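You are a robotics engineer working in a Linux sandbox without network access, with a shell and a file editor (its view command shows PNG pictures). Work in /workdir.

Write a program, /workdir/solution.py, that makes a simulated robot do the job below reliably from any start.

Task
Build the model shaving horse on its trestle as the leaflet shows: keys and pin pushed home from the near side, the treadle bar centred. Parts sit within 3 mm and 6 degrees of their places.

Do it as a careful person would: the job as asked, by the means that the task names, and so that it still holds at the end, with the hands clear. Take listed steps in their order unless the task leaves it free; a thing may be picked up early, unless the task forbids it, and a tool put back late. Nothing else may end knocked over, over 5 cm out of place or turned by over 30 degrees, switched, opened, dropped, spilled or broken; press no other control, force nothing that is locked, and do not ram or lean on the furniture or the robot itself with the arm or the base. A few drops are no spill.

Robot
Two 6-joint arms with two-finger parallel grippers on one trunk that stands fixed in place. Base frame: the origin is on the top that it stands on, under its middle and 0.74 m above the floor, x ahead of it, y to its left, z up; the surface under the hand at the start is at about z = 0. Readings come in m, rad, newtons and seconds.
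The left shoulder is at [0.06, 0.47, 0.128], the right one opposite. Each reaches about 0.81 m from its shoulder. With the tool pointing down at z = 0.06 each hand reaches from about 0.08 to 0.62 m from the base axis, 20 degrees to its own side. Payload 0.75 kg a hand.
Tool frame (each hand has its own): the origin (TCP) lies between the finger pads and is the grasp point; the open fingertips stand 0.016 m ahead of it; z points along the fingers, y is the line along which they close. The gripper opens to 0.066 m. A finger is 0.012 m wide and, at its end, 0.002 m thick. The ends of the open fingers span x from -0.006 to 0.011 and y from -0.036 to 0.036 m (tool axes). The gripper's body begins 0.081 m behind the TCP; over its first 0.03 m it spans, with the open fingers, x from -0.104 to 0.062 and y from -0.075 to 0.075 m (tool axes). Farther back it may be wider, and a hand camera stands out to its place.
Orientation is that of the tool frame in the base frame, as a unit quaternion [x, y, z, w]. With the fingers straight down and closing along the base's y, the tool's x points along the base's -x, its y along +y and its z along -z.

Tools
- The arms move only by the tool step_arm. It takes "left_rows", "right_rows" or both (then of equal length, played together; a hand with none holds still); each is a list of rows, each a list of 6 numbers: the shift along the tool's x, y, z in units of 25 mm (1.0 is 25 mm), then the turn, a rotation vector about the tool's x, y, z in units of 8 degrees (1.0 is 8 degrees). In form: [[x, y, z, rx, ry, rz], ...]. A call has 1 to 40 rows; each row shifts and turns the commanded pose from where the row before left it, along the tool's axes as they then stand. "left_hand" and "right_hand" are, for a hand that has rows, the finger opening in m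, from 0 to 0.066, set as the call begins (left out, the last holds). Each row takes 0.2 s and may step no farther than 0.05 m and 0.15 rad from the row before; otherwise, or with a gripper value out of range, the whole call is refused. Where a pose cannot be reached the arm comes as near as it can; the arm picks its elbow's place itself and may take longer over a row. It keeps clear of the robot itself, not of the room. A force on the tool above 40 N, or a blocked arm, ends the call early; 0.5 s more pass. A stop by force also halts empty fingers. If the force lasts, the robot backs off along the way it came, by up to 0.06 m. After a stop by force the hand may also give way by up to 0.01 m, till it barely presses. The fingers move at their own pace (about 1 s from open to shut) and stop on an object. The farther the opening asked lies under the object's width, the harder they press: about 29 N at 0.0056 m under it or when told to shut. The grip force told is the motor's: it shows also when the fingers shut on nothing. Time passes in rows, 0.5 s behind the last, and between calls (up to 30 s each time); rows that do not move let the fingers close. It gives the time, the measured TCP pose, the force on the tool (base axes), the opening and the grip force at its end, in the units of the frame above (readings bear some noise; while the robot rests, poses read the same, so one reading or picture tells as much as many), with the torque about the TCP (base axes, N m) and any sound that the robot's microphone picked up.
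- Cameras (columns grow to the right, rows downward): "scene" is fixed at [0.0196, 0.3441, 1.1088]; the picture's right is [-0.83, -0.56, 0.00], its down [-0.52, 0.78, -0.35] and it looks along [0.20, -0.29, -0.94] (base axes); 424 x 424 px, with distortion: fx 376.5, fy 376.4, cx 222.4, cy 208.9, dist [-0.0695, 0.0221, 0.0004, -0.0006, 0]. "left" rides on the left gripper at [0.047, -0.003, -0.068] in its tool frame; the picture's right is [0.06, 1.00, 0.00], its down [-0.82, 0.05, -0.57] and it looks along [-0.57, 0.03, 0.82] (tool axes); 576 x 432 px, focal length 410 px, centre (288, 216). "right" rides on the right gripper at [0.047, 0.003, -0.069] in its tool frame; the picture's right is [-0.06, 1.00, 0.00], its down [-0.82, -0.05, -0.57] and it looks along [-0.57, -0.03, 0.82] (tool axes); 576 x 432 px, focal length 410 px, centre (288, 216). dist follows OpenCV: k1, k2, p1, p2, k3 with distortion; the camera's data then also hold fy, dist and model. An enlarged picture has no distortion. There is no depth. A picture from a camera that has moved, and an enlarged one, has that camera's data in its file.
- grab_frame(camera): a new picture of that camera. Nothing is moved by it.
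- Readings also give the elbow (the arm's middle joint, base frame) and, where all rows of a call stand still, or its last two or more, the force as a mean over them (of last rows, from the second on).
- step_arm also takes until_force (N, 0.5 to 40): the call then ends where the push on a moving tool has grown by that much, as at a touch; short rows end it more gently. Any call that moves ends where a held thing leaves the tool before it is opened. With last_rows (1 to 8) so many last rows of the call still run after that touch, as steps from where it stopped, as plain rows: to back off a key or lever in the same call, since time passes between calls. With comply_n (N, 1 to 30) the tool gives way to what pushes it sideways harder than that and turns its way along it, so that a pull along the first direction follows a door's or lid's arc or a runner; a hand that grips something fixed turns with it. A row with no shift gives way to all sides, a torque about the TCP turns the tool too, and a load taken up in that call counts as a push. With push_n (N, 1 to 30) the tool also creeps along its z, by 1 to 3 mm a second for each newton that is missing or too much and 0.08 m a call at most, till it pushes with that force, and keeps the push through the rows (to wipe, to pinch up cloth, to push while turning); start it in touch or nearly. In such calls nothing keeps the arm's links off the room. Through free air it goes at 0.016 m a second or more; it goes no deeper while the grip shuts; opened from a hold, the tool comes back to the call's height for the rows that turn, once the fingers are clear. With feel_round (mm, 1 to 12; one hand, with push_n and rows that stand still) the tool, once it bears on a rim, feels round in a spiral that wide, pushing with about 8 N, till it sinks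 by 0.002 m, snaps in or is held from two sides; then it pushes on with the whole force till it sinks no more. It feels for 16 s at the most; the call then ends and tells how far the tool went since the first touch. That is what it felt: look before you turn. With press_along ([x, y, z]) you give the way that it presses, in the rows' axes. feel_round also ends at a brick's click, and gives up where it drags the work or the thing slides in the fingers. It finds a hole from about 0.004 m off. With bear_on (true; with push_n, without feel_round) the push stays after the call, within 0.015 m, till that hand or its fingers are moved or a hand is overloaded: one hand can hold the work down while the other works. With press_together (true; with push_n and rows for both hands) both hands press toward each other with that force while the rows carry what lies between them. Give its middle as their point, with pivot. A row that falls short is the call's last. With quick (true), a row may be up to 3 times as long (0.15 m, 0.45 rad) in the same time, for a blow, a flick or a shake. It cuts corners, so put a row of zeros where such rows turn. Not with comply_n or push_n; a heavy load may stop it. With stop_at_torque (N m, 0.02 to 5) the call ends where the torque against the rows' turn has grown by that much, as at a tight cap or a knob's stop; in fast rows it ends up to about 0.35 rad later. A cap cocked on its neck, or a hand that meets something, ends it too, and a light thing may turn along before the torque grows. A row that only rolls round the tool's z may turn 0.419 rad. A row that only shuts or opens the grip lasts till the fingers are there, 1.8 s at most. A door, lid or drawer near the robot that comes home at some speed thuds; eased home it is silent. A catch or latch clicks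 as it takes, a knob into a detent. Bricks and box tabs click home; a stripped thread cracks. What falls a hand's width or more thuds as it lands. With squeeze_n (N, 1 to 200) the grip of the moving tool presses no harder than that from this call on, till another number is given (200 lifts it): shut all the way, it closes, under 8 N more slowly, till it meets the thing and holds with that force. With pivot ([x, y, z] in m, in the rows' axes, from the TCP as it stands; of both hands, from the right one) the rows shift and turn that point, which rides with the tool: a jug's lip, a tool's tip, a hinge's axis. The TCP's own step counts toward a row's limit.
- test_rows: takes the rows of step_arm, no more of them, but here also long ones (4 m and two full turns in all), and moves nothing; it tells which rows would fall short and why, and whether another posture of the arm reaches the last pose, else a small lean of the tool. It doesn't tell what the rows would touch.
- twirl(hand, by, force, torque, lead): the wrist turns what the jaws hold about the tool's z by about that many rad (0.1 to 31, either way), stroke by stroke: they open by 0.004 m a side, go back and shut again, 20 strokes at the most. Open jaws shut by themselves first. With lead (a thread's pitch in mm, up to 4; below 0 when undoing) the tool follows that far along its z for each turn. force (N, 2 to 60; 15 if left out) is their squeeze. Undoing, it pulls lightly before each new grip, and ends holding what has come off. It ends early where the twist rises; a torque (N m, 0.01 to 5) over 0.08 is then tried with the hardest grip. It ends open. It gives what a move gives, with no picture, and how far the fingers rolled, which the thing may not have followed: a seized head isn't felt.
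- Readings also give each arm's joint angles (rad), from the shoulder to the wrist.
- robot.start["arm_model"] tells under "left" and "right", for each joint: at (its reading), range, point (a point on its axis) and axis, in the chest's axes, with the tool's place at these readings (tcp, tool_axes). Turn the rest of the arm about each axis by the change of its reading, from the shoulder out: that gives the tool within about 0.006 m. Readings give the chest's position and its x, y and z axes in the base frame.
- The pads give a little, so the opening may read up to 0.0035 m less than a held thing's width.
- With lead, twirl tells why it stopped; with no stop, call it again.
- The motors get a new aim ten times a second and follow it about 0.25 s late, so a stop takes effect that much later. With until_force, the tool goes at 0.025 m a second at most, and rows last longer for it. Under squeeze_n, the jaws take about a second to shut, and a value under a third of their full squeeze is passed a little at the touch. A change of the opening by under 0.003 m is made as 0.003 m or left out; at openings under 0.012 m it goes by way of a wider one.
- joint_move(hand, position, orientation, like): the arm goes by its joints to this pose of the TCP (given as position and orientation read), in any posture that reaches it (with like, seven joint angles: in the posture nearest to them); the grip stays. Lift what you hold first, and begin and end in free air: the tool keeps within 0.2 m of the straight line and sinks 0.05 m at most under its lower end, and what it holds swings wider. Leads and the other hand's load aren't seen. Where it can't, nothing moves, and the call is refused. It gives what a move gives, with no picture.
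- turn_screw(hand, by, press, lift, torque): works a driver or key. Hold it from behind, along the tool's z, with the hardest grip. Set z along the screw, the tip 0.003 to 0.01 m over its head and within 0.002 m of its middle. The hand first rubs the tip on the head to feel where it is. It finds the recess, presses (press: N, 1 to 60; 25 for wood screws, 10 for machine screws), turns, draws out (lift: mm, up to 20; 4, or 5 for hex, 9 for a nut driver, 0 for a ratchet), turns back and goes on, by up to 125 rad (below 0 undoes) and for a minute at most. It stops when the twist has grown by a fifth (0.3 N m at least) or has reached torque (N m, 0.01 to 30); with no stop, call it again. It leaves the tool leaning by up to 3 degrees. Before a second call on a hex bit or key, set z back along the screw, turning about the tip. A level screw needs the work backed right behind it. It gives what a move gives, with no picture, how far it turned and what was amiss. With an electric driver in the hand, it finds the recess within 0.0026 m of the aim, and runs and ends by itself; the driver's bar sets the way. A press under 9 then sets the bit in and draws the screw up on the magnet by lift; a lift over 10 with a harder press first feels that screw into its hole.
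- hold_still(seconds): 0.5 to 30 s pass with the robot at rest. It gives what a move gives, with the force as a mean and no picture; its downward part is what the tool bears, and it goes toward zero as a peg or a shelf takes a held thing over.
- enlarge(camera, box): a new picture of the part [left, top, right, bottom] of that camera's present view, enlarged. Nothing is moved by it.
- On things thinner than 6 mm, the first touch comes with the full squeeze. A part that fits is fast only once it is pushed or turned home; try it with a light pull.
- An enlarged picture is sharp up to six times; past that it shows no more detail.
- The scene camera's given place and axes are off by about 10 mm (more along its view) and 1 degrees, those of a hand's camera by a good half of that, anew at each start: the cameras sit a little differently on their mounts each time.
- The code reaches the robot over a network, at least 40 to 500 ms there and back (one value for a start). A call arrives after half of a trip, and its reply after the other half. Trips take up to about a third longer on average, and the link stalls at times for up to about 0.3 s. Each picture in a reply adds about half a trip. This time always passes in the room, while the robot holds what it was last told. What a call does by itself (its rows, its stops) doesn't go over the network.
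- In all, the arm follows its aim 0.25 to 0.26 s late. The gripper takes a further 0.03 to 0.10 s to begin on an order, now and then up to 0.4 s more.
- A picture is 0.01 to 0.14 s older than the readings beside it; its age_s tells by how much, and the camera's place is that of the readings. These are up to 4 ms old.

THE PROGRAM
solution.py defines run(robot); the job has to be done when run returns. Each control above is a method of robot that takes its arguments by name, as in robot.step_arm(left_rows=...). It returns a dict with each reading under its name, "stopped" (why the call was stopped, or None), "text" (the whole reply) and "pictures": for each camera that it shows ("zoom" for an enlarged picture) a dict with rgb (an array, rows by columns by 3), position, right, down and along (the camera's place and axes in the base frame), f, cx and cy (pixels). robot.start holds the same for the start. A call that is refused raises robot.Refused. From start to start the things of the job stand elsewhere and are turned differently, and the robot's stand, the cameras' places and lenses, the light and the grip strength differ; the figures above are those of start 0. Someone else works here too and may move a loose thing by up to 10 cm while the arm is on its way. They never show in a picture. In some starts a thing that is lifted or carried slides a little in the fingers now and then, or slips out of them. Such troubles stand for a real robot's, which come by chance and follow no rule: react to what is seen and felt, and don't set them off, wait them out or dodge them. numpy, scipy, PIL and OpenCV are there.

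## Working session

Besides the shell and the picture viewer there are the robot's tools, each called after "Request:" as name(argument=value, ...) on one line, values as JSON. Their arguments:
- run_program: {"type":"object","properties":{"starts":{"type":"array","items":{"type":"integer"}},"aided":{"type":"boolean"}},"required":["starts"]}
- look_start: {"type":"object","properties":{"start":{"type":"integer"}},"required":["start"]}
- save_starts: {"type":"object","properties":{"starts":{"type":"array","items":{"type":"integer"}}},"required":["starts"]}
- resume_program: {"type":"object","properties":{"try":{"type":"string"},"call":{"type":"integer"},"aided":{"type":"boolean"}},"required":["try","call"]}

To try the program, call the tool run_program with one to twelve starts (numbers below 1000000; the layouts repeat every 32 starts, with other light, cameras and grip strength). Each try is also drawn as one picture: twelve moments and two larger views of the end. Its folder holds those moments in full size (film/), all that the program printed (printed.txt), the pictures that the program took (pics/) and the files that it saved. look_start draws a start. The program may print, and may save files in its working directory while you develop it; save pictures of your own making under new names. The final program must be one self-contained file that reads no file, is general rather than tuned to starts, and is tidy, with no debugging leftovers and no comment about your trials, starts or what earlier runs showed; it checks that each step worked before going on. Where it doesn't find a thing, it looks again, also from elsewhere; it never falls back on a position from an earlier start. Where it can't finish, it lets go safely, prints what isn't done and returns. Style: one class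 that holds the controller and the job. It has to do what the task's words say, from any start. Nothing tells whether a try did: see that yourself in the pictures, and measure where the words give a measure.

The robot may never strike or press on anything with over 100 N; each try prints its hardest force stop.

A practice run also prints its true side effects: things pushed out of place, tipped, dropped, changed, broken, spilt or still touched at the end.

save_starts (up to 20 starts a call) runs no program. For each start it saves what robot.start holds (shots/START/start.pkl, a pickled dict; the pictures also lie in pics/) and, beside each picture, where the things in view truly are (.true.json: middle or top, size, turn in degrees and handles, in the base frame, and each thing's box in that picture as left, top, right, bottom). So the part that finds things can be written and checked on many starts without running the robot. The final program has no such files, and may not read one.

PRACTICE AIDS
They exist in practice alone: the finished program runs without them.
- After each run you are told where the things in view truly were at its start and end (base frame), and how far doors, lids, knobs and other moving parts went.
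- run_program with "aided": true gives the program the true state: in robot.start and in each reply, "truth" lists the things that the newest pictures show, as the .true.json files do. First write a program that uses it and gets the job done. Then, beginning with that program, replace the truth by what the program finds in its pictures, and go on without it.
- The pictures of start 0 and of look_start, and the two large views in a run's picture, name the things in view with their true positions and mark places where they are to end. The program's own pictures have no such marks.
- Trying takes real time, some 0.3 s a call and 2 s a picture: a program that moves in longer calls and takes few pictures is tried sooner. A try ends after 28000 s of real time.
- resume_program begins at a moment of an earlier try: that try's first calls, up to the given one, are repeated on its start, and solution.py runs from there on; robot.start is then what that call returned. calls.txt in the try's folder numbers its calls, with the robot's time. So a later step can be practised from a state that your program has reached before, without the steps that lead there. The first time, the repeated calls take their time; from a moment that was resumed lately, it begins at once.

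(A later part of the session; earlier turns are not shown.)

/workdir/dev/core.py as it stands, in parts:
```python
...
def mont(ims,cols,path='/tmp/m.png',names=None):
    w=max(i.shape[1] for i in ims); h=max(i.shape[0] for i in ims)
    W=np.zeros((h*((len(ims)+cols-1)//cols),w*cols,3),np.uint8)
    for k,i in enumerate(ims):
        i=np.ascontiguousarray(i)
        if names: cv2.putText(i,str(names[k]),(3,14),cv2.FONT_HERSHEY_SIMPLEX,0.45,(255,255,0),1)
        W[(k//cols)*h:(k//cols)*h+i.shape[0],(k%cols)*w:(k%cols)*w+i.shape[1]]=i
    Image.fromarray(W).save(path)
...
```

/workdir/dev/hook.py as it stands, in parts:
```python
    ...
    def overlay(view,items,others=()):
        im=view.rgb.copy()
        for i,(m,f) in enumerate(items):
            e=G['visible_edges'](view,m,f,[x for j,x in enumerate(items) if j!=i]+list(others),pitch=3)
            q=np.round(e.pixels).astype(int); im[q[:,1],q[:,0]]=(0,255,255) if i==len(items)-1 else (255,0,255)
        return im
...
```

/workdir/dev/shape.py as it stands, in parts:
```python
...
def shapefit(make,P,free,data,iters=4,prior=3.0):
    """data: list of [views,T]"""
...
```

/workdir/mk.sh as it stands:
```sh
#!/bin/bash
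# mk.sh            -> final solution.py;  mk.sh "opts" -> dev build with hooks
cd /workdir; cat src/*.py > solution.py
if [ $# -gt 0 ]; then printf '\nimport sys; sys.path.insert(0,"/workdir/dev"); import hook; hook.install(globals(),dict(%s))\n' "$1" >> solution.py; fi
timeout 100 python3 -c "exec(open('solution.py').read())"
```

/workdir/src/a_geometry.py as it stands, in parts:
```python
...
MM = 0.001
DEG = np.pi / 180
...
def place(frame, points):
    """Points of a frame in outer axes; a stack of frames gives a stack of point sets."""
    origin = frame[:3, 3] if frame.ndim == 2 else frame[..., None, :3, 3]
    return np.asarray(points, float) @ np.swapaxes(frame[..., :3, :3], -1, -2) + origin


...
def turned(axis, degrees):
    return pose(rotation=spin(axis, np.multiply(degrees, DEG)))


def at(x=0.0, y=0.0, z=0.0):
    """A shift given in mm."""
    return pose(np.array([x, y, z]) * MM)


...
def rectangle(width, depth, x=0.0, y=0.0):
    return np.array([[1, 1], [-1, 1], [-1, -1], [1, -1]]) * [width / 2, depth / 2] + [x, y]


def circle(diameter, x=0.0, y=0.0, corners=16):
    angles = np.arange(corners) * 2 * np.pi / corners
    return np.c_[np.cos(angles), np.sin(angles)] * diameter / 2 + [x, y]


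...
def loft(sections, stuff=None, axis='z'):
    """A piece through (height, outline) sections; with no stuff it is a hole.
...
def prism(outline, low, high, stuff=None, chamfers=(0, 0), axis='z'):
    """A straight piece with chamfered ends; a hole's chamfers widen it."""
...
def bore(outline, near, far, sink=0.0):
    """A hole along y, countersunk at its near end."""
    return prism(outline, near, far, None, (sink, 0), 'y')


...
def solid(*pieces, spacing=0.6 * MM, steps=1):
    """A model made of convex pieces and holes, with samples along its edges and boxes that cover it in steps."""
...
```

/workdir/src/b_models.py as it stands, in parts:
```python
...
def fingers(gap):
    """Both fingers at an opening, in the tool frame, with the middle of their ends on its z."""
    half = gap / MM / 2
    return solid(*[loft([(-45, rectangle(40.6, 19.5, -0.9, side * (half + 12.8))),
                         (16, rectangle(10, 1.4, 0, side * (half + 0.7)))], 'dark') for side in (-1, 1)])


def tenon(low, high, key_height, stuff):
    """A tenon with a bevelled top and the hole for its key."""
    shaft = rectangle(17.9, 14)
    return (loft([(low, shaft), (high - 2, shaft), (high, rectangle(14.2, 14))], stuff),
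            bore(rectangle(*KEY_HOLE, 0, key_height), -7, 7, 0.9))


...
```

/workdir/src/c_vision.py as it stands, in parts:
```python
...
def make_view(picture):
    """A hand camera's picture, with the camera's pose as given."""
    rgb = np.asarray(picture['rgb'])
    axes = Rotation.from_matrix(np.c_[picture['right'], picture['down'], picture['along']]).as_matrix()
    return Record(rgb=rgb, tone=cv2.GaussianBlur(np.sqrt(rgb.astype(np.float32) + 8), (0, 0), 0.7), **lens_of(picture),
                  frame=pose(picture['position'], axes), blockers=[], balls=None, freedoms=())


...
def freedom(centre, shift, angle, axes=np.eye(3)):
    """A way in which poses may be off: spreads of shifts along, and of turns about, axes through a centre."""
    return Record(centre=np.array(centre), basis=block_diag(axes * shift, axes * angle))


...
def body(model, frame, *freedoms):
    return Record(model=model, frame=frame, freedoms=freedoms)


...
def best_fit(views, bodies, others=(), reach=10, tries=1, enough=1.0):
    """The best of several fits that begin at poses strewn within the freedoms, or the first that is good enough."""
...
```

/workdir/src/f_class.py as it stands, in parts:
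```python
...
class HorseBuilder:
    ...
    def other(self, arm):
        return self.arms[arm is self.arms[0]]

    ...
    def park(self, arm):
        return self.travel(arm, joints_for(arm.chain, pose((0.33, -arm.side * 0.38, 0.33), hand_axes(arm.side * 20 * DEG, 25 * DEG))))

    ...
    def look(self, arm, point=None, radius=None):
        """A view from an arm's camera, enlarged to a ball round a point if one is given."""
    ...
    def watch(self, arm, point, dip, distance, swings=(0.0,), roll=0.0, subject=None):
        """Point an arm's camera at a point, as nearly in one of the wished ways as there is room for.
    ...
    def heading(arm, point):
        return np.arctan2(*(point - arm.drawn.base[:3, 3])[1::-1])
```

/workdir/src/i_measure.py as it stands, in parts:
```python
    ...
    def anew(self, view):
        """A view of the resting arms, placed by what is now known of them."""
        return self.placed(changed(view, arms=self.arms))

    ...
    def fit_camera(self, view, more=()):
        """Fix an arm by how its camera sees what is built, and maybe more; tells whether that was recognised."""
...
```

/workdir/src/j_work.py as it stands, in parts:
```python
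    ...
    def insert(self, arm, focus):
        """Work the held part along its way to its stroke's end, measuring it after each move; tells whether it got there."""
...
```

View /tmp/m.png

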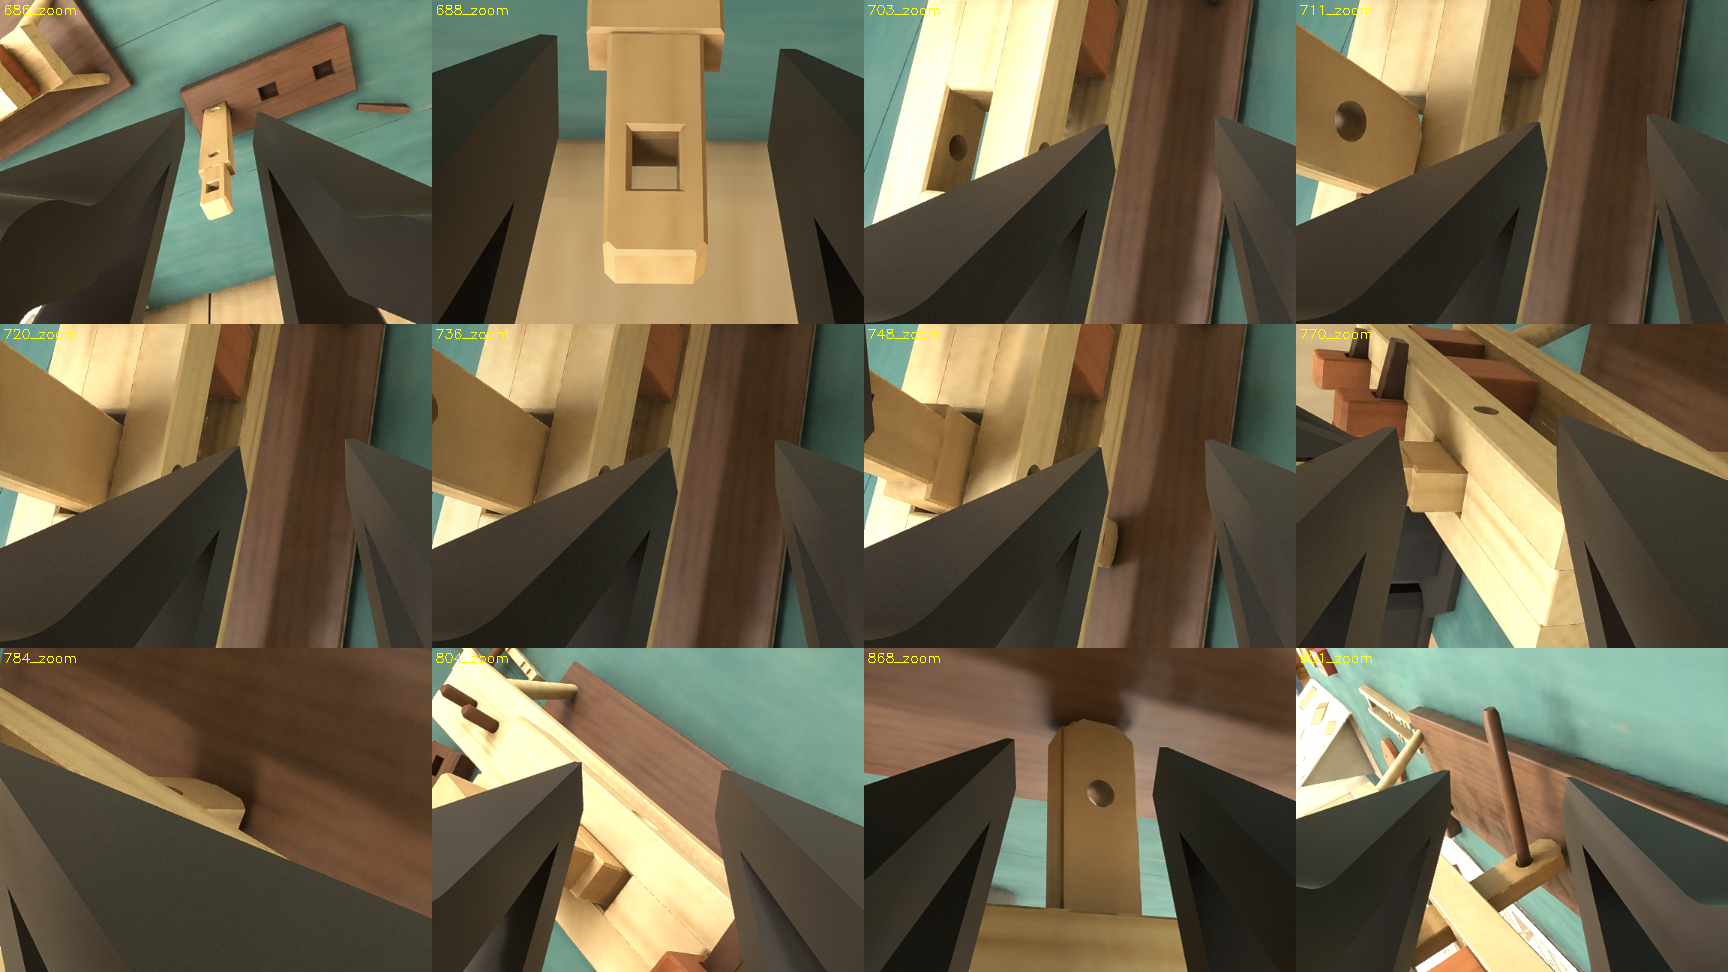

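```bash
cd /workdir && cat > dev/exp3.py <<'E'
import numpy as np,pickle
def main(e,P,S):
    G=S.G; DEG=np.pi/180; out=[]
    for arm in e.arms:
        e.park(e.other(arm))
        for local,dip,dist,rad,sw in [((-35,0,60),10,.3,.07,1),((-35,0,60),10,.3,.07,-1),((-35,0,120),15,.36,.125,1),((-35,0,120),15,.36,.125,-1),
              ((-35,0,175),15,.25,.06,1),((-35,0,175),15,.25,.06,-1),((-90,0,120),30,.36,.13,1),((-90,0,120),30,.36,.13,-1),((-70,0,150),80,.3,.1,0),
              ((130,0,80),25,.33,.11,1),((130,0,80),25,.33,.11,-1),((0,0,80),45,.48,.25,1),((0,0,80),20,.48,.25,0)]:
            p=G['place'](e.trestle.frame,np.array(local)*.001)
            side=G['yaw_of'](e.trestle.frame)+sw*np.pi/2-e.heading(arm,p) if sw else 0
            side=G['wrap'](side)
            if e.watch(arm,p,dip*DEG,dist,[side],np.pi*0):
                tool=e.tool(arm); cam=tool@arm.mount
                v=e.look(arm,p,rad); ok=e.fit_camera(v); v=e.anew(v)
                out.append(dict(rgb=v.rgb,frame=v.frame,focal=v.focal,centre=v.centre,size=v.size,tool=e.tool(arm),gap=arm.gap,ok=ok,T=e.trestle.frame))
        e.park(arm)
    pickle.dump(out,open('views.pkl','wb'))
E
./mk.sh "state='/workdir/runs/029_start3/state782.pkl',n0=782,main=__import__('exp3').main"
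```

```text
(no output)
```

Request:
resume_program(try="029_start3", call=782)

```text
start 3: the program ran to its end; ended at 1793 s after 63 calls; force stops 0; side effects: none; picture: runs/031_start3/film.png
truly, at the start (base frame, m): model trestle middle [0.342, 0.025, 0.064], turned -84.0 degrees; cherry riser middle [0.474, 0.131, 0.045], turned 76.0 degrees; cherry riser middle [0.615, 0.489, 0.045], turned -120.0 degrees; slotted bridge middle [0.362, 0.381, 0.01], turned -96.0 degrees; walnut horse head middle [0.466, -0.236, 0.011], turned 19.0 degrees; brass pivot pin middle [0.346, -0.236, 0.016], turned -91.0 degrees; walnut treadle bar middle [0.348, -0.278, 0.016], turned -91.0 degrees; tapered walnut key middle [0.347, -0.32, 0.017], turned -91.0 degrees; tapered walnut key middle [0.187, -0.346, 0.005], turned 54.0 degrees; tapered walnut key middle [0.455, -0.497, 0.005], turned 89.0 degrees; cherry seat board middle [0.454, -0.371, 0.007], turned -137.0 degrees; green leather seat pad middle [0.232, 0.323, 0.008], turned -16.0 degrees; pin rest middle [0.347, -0.32, 0.007], turned -91.0 degrees; leaflet middle [0.637, -0.144, 0.133], turned -91.0 degrees; slotted block middle [0.447, 0.37, 0.012], turned -90.0 degrees
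truly, at the end (base frame, m): model trestle middle [0.345, 0.025, 0.064], turned -84.0 degrees; cherry riser middle [0.328, 0.179, 0.136], turned -84.0 degrees; cherry riser middle [0.335, 0.119, 0.136], turned -84.0 degrees; slotted bridge middle [0.338, 0.094, 0.147], turned -84.0 degrees; maple lever middle [0.341, 0.059, 0.116], turned -84.0 degrees; walnut horse head middle [0.466, -0.236, 0.011], turned 19.0 degrees; brass pivot pin middle [0.135, 0.032, 0.006], turned -100.0 degrees; walnut treadle bar middle [0.347, -0.279, 0.016], turned -91.0 degrees; tapered walnut key middle [0.317, 0.178, 0.164], turned -84.0 degrees; tapered walnut key middle [0.335, 0.118, 0.162], turned -83.0 degrees; tapered walnut key middle [0.521, 0.487, 0.005], turned 157.0 degrees; cherry seat board middle [0.456, -0.433, 0.007], turned -127.0 degrees; green leather seat pad middle [0.232, 0.323, 0.008], turned -16.0 degrees; pin rest middle [0.347, -0.321, 0.007], turned -91.0 degrees; slotted block middle [0.446, 0.37, 0.012], turned -90.0 degrees; paint carton middle [0.319, -0.655, 0.01], turned -86.0 degrees
truly, parts that move: tan card box left front ear turns from 90 (shut) to 0 (open) degrees: -0 at the start, -0 to -0 on the way, -0 at the end; tan card box inner wall turns from 90 (shut) to 0 (open) degrees: -0 at the start, -0 to -0 on the way, -0 at the end
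```

```bash
cd /workdir && cat > /tmp/b.py <<'E'
import sys; sys.path.insert(0,'/workdir/dev')
from shape import *
D=pickle.load(open('runs/031_start3/views.pkl','rb'))
mont([cv2.resize(d['rgb'],(336,252)) for d in D],6,names=[f"{i} {d['ok']}" for i,d in enumerate(D)])
E
python /tmp/b.py
```

```text
(no output)
```

View /tmp/m.png

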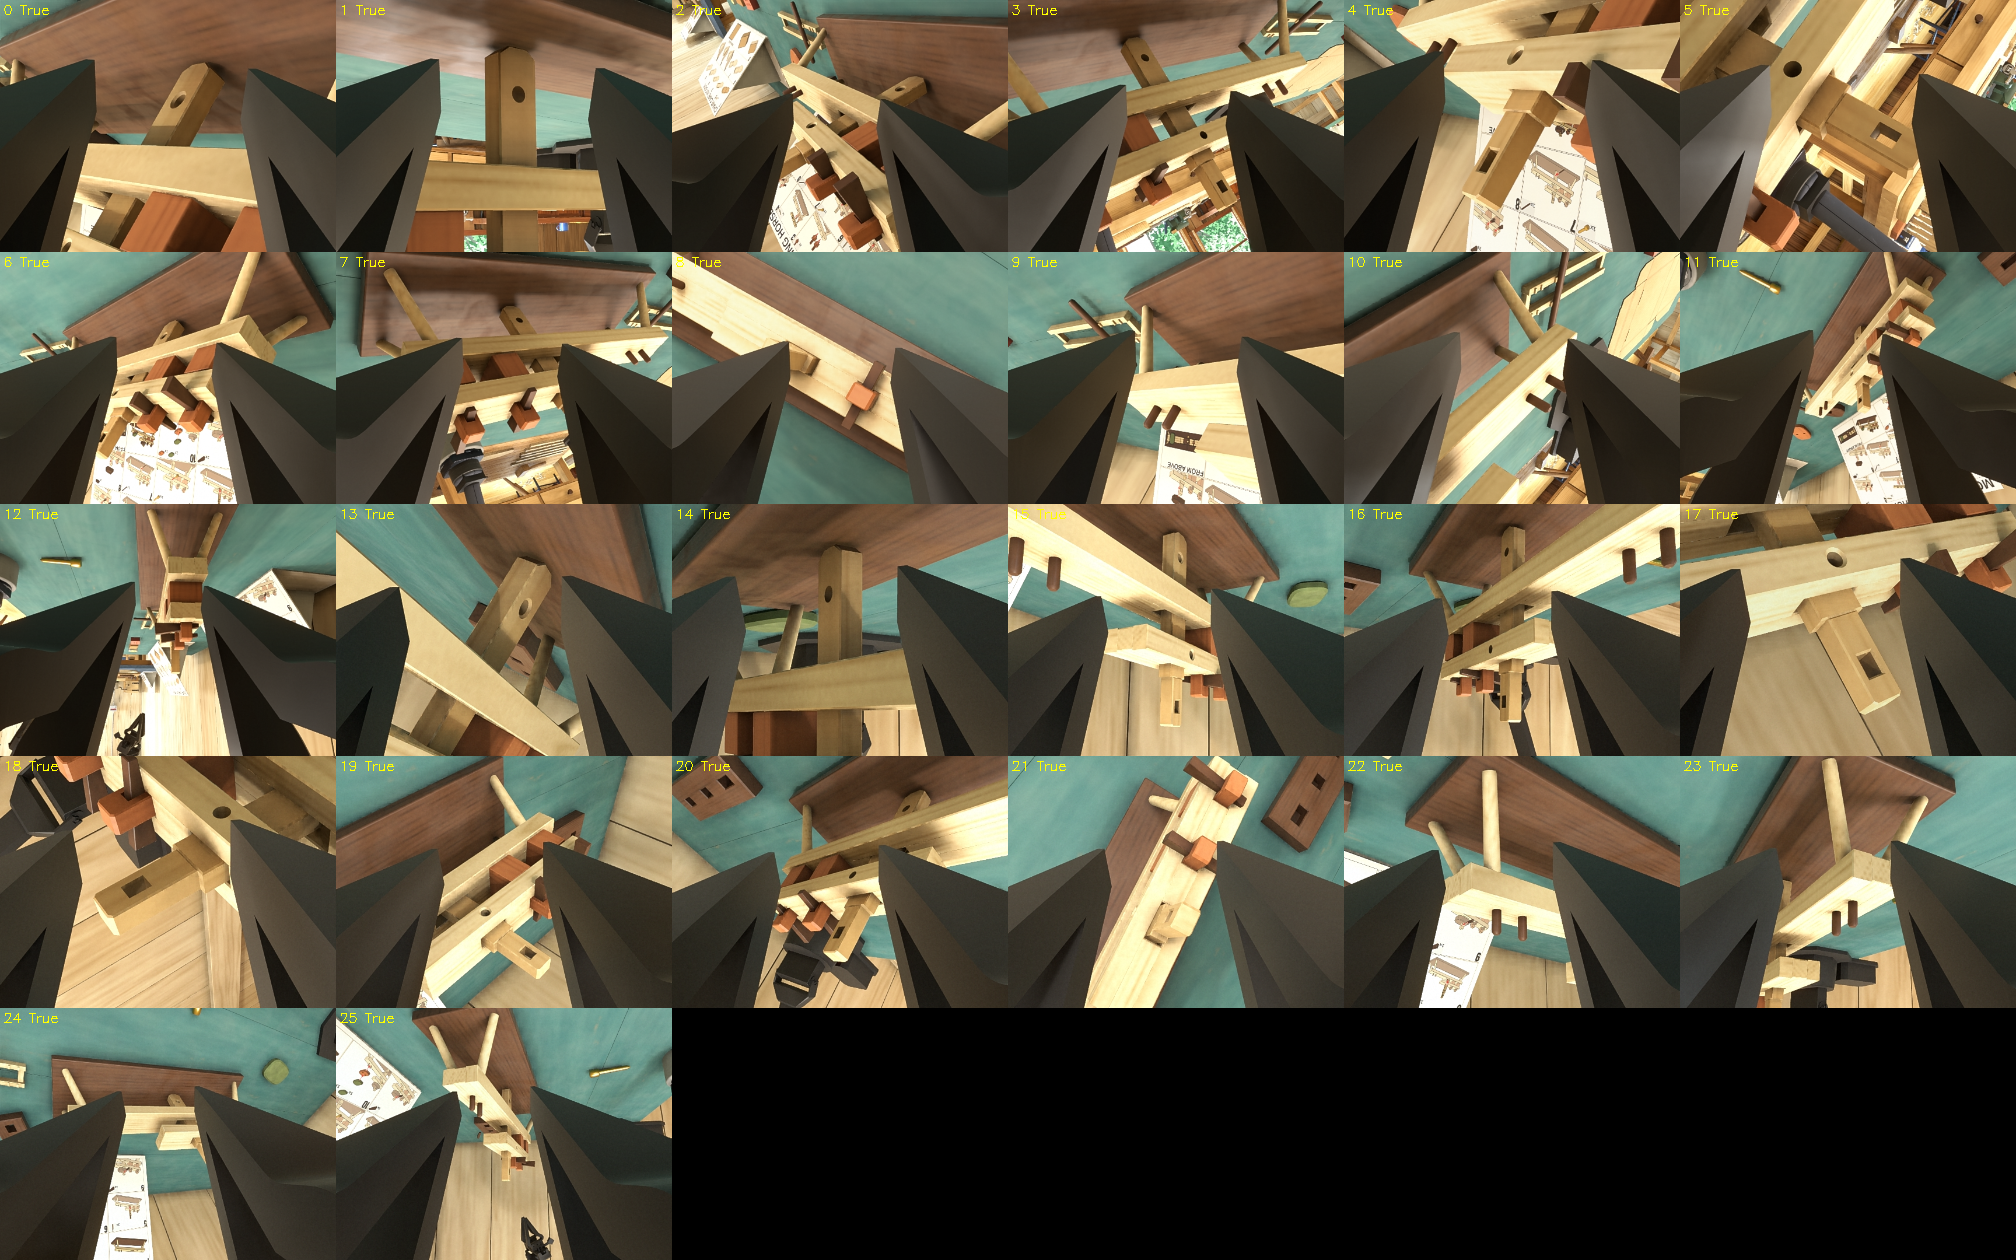

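```bash
cd /workdir && cat > /tmp/b.py <<'E'
import sys; sys.path.insert(0,'/workdir/dev')
from shape import *
D=pickle.load(open('runs/031_start3/views.pkl','rb'))
def crop(i,x,y,r=70):
    x,y=int(x*576/336),int(y*576/336); im=D[i]['rgb'][max(y-r,0):y+r,max(x-r,0):x+r].astype(np.float32); im=np.clip((im/im.max())**0.75*255,0,255).astype(np.uint8)
    return cv2.resize(im,None,fx=3.2,fy=3.2,interpolation=cv2.INTER_CUBIC)
mont([crop(1,174,72),crop(13,195,85),crop(14,168,68),crop(0,198,85),crop(4,185,112),crop(17,150,105),crop(18,195,112),crop(17,190,178)],4)
E
python /tmp/b.py
```

```text
(no output)
```

View /tmp/m.png

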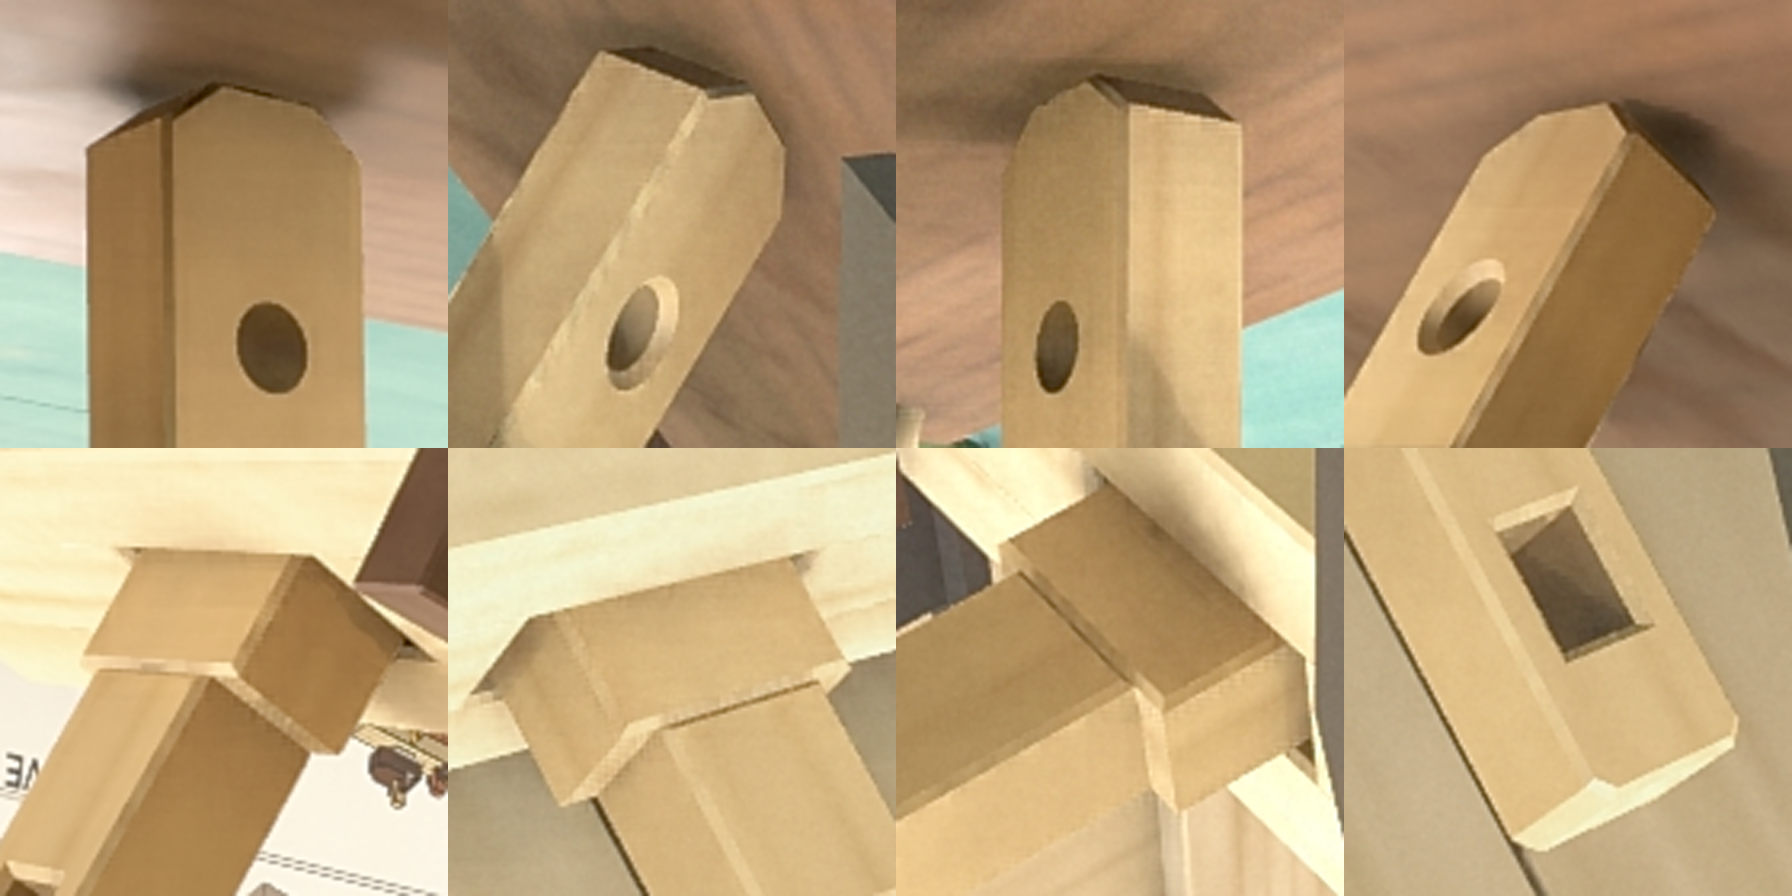

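```bash
cd /workdir && cat > /tmp/c.py <<'E'
import sys; sys.path.insert(0,'/workdir/dev')
from shape import *
D=pickle.load(open('runs/031_start3/views.pkl','rb'))
def mv(piece,F): return Record(rings=place(F,piece.rings.reshape(-1,3)).reshape(piece.rings.shape),stuff=piece.stuff)
def make(P):
    p=Record(**P)
    T=[prism(rectangle(410,130),0,p.base,'walnut',(0,p.bch)),
      *[loft([(p.base,circle(p.ld0,a*p.lx0,b*p.ly0)),(p.b0,circle(p.ld1,a*p.lx1,b*p.ly1))],'maple') for a in(-1,1) for b in(-1,1)],
      prism(rectangle(p.bl,p.bw,p.bx),p.b0,p.b1,'maple'),prism(rectangle(p.sl,14.5,p.sx),p.b0,p.b1),
      *[prism(circle(p.dd,x),p.b1,p.dz,'walnut',(0,p.dch)) for x in(p.d0,p.d1)]]
    for x in(p.r0,p.r1):
        T+=[mv(q,at(x,0,0)) for q in(prism(rectangle(p.rw,p.rd),p.b1,p.g0,'cherry'),*tenon(p.g0,p.rt,p.rk,'cherry'))]
    T+=[mv(q,at(p.gx,p.gy,0)) for q in(prism(rectangle(p.gl,p.gw),p.g0,p.g1,'maple'),prism(rectangle(p.gs,14.4,p.gsx),p.g0,p.g1),bore(circle(p.pd,p.px,p.pz),-p.gw/2,-7.2,p.pc),bore(circle(p.pd,p.px,p.pz),7.2,p.gw/2))]
    F=at(p.Lx,p.Ly,p.Lz)@turned(Y,p.Lry)@turned(X,p.Lrx)@turned(Z,p.Lrz)@at(z=-129)
    T+=[mv(q,F) for q in(loft([(0,rectangle(p.fw,14)),(p.fz,rectangle(p.w,14)),(p.zs,rectangle(p.w,14))],'maple'),*tenon(p.zs,p.top,p.zk,'maple'),bore(circle(p.db,0,p.zb),-7,7,p.cb))]
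    return solid(*T,spacing=.8*MM)
P=dict(base=16.5,bch=1.5,ld0=11.6,ld1=14.4,lx0=185.1,ly0=44.7,lx1=161.3,ly1=17.5,bl=376,bw=48.2,bx=-2.5,b0=85,b1=106.5,sl=41.5,sx=-27.7,dd=7.8,dz=128,dch=1.4,d0=116,d1=144,
 r0=-155,r1=-95,rw=29.9,rd=41.9,g0=137,g1=156.7,rt=181,rk=162.4,gx=-70,gy=0,gl=219.4,gw=43.6,gs=31,gsx=35,pd=8.4,px=35,pz=147,pc=1.4,
 Lx=-34,Ly=0,Lz=147,Lry=0,Lrx=0,Lrz=0,fw=16,fz=5,w=25.8,zs=149,top=195,zk=176.5,db=9.5,zb=26,cb=1.2)
m=make(P); data=[]
for d in D:
    v=make_view(dict(rgb=d['rgb'],right=d['frame'][:3,0],down=d['frame'][:3,1],along=d['frame'][:3,2],position=d['frame'][:3,3],f=d['focal'],cx=d['centre'][0]+.5,cy=d['centre'][1]+.5))
    v.blockers=[(fingers(d['gap']),d['tool'])]
    eye=v.frame[:3,3]
    r=best_fit([v],[body(m,d['T'],freedom(eye,3*MM,1*DEG))],(),8,3); print(f'{r.share:.2f}',end=' ')
    data.append([[v],r.frames[0]])
print()
for it in range(2): P=shapefit(make,P,[k for k in P if k not in('top',)],data,5,2.0)
pickle.dump((P,[d[1] for d in data]),open('/tmp/P.pkl','wb'))
m=make(P); mont([overlay(data[i][0][0],[(m,data[i][1])]) for i in(1,3,13,15,17,22)],3)
E
OMP_NUM_THREADS=1 timeout 550 python /tmp/c.py
```

```text
0.64 0.71 0.68 0.74 0.58 0.57 0.74 0.69 0.75 0.74 0.74 0.81 0.74 0.73 0.74 0.65 0.71 0.62 0.52 0.72 0.71 0.72 0.76 0.73 0.84 0.78 
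base=15.49(0.04)  bch=0.06(0.02)  ld0=11.60(0.06)  ld1=14.19(0.07)  lx0=185.15(0.06)  ly0=44.79(0.04)  lx1=161.81(0.07)  ly1=17.16(0.05)  bl=377.30(0.14)  bw=48.36(0.04)  bx=-2.74(0.06)  b0=84.23(0.06)  b1=105.72(0.06)  sl=43.17(0.14)  sx=-27.94(0.09)  dd=7.71(0.04)  dz=127.30(0.09)  dch=1.39(0.09)  d0=116.57(0.07)  d1=144.76(0.07)  r0=-155.84(0.07)  r1=-95.23(0.06)  rw=29.76(0.07)  rd=41.75(0.05)  g0=135.79(0.06)  g1=154.62(0.06)  rt=179.69(0.07)  rk=160.82(0.08)  gx=-70.27(0.08)  gy=0.49(0.02)  gl=221.34(0.15)  gw=44.53(0.04)  gs=30.66(0.13)  gsx=35.00(0.10)  pd=8.17(0.10)  px=35.48(0.10)  pz=145.15(0.09)  pc=1.35(0.07)  Lx=-34.74(0.06)  Ly=0.10(0.02)  Lz=146.04(0.07)  Lry=-0.29(0.02)  Lrx=-0.38(0.01)  Lrz=0.37(0.06)  fw=14.07(0.28)  fz=3.66(0.07)  w=24.96(0.03)  zs=149.50(0.04)  zk=176.94(0.04)  db=9.16(0.11)  zb=25.31(0.08)  cb=1.41(0.08)
base=15.46(0.04)  bch=0.07(0.02)  ld0=11.59(0.06)  ld1=14.19(0.07)  lx0=185.16(0.06)  ly0=44.78(0.04)  lx1=161.84(0.07)  ly1=17.17(0.05)  bl=377.32(0.14)  bw=48.32(0.04)  bx=-2.77(0.06)  b0=84.14(0.06)  b1=105.69(0.06)  sl=44.00(0.14)  sx=-28.30(0.09)  dd=7.69(0.04)  dz=127.17(0.09)  dch=1.31(0.10)  d0=116.59(0.07)  d1=144.75(0.07)  r0=-155.90(0.07)  r1=-95.26(0.06)  rw=29.67(0.07)  rd=41.74(0.05)  g0=135.41(0.06)  g1=154.25(0.06)  rt=179.53(0.07)  rk=160.54(0.08)  gx=-70.30(0.08)  gy=0.51(0.02)  gl=221.92(0.15)  gw=44.52(0.04)  gs=31.84(0.12)  gsx=35.68(0.09)  pd=8.16(0.10)  px=35.53(0.10)  pz=144.79(0.08)  pc=1.41(0.07)  Lx=-34.76(0.06)  Ly=0.17(0.02)  Lz=146.32(0.07)  Lry=-0.31(0.02)  Lrx=-0.40(0.01)  Lrz=0.34(0.06)  fw=14.89(0.28)  fz=3.31(0.08)  w=24.92(0.03)  zs=149.01(0.03)  zk=176.26(0.04)  db=9.18(0.11)  zb=24.96(0.08)  cb=1.44(0.08)
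```

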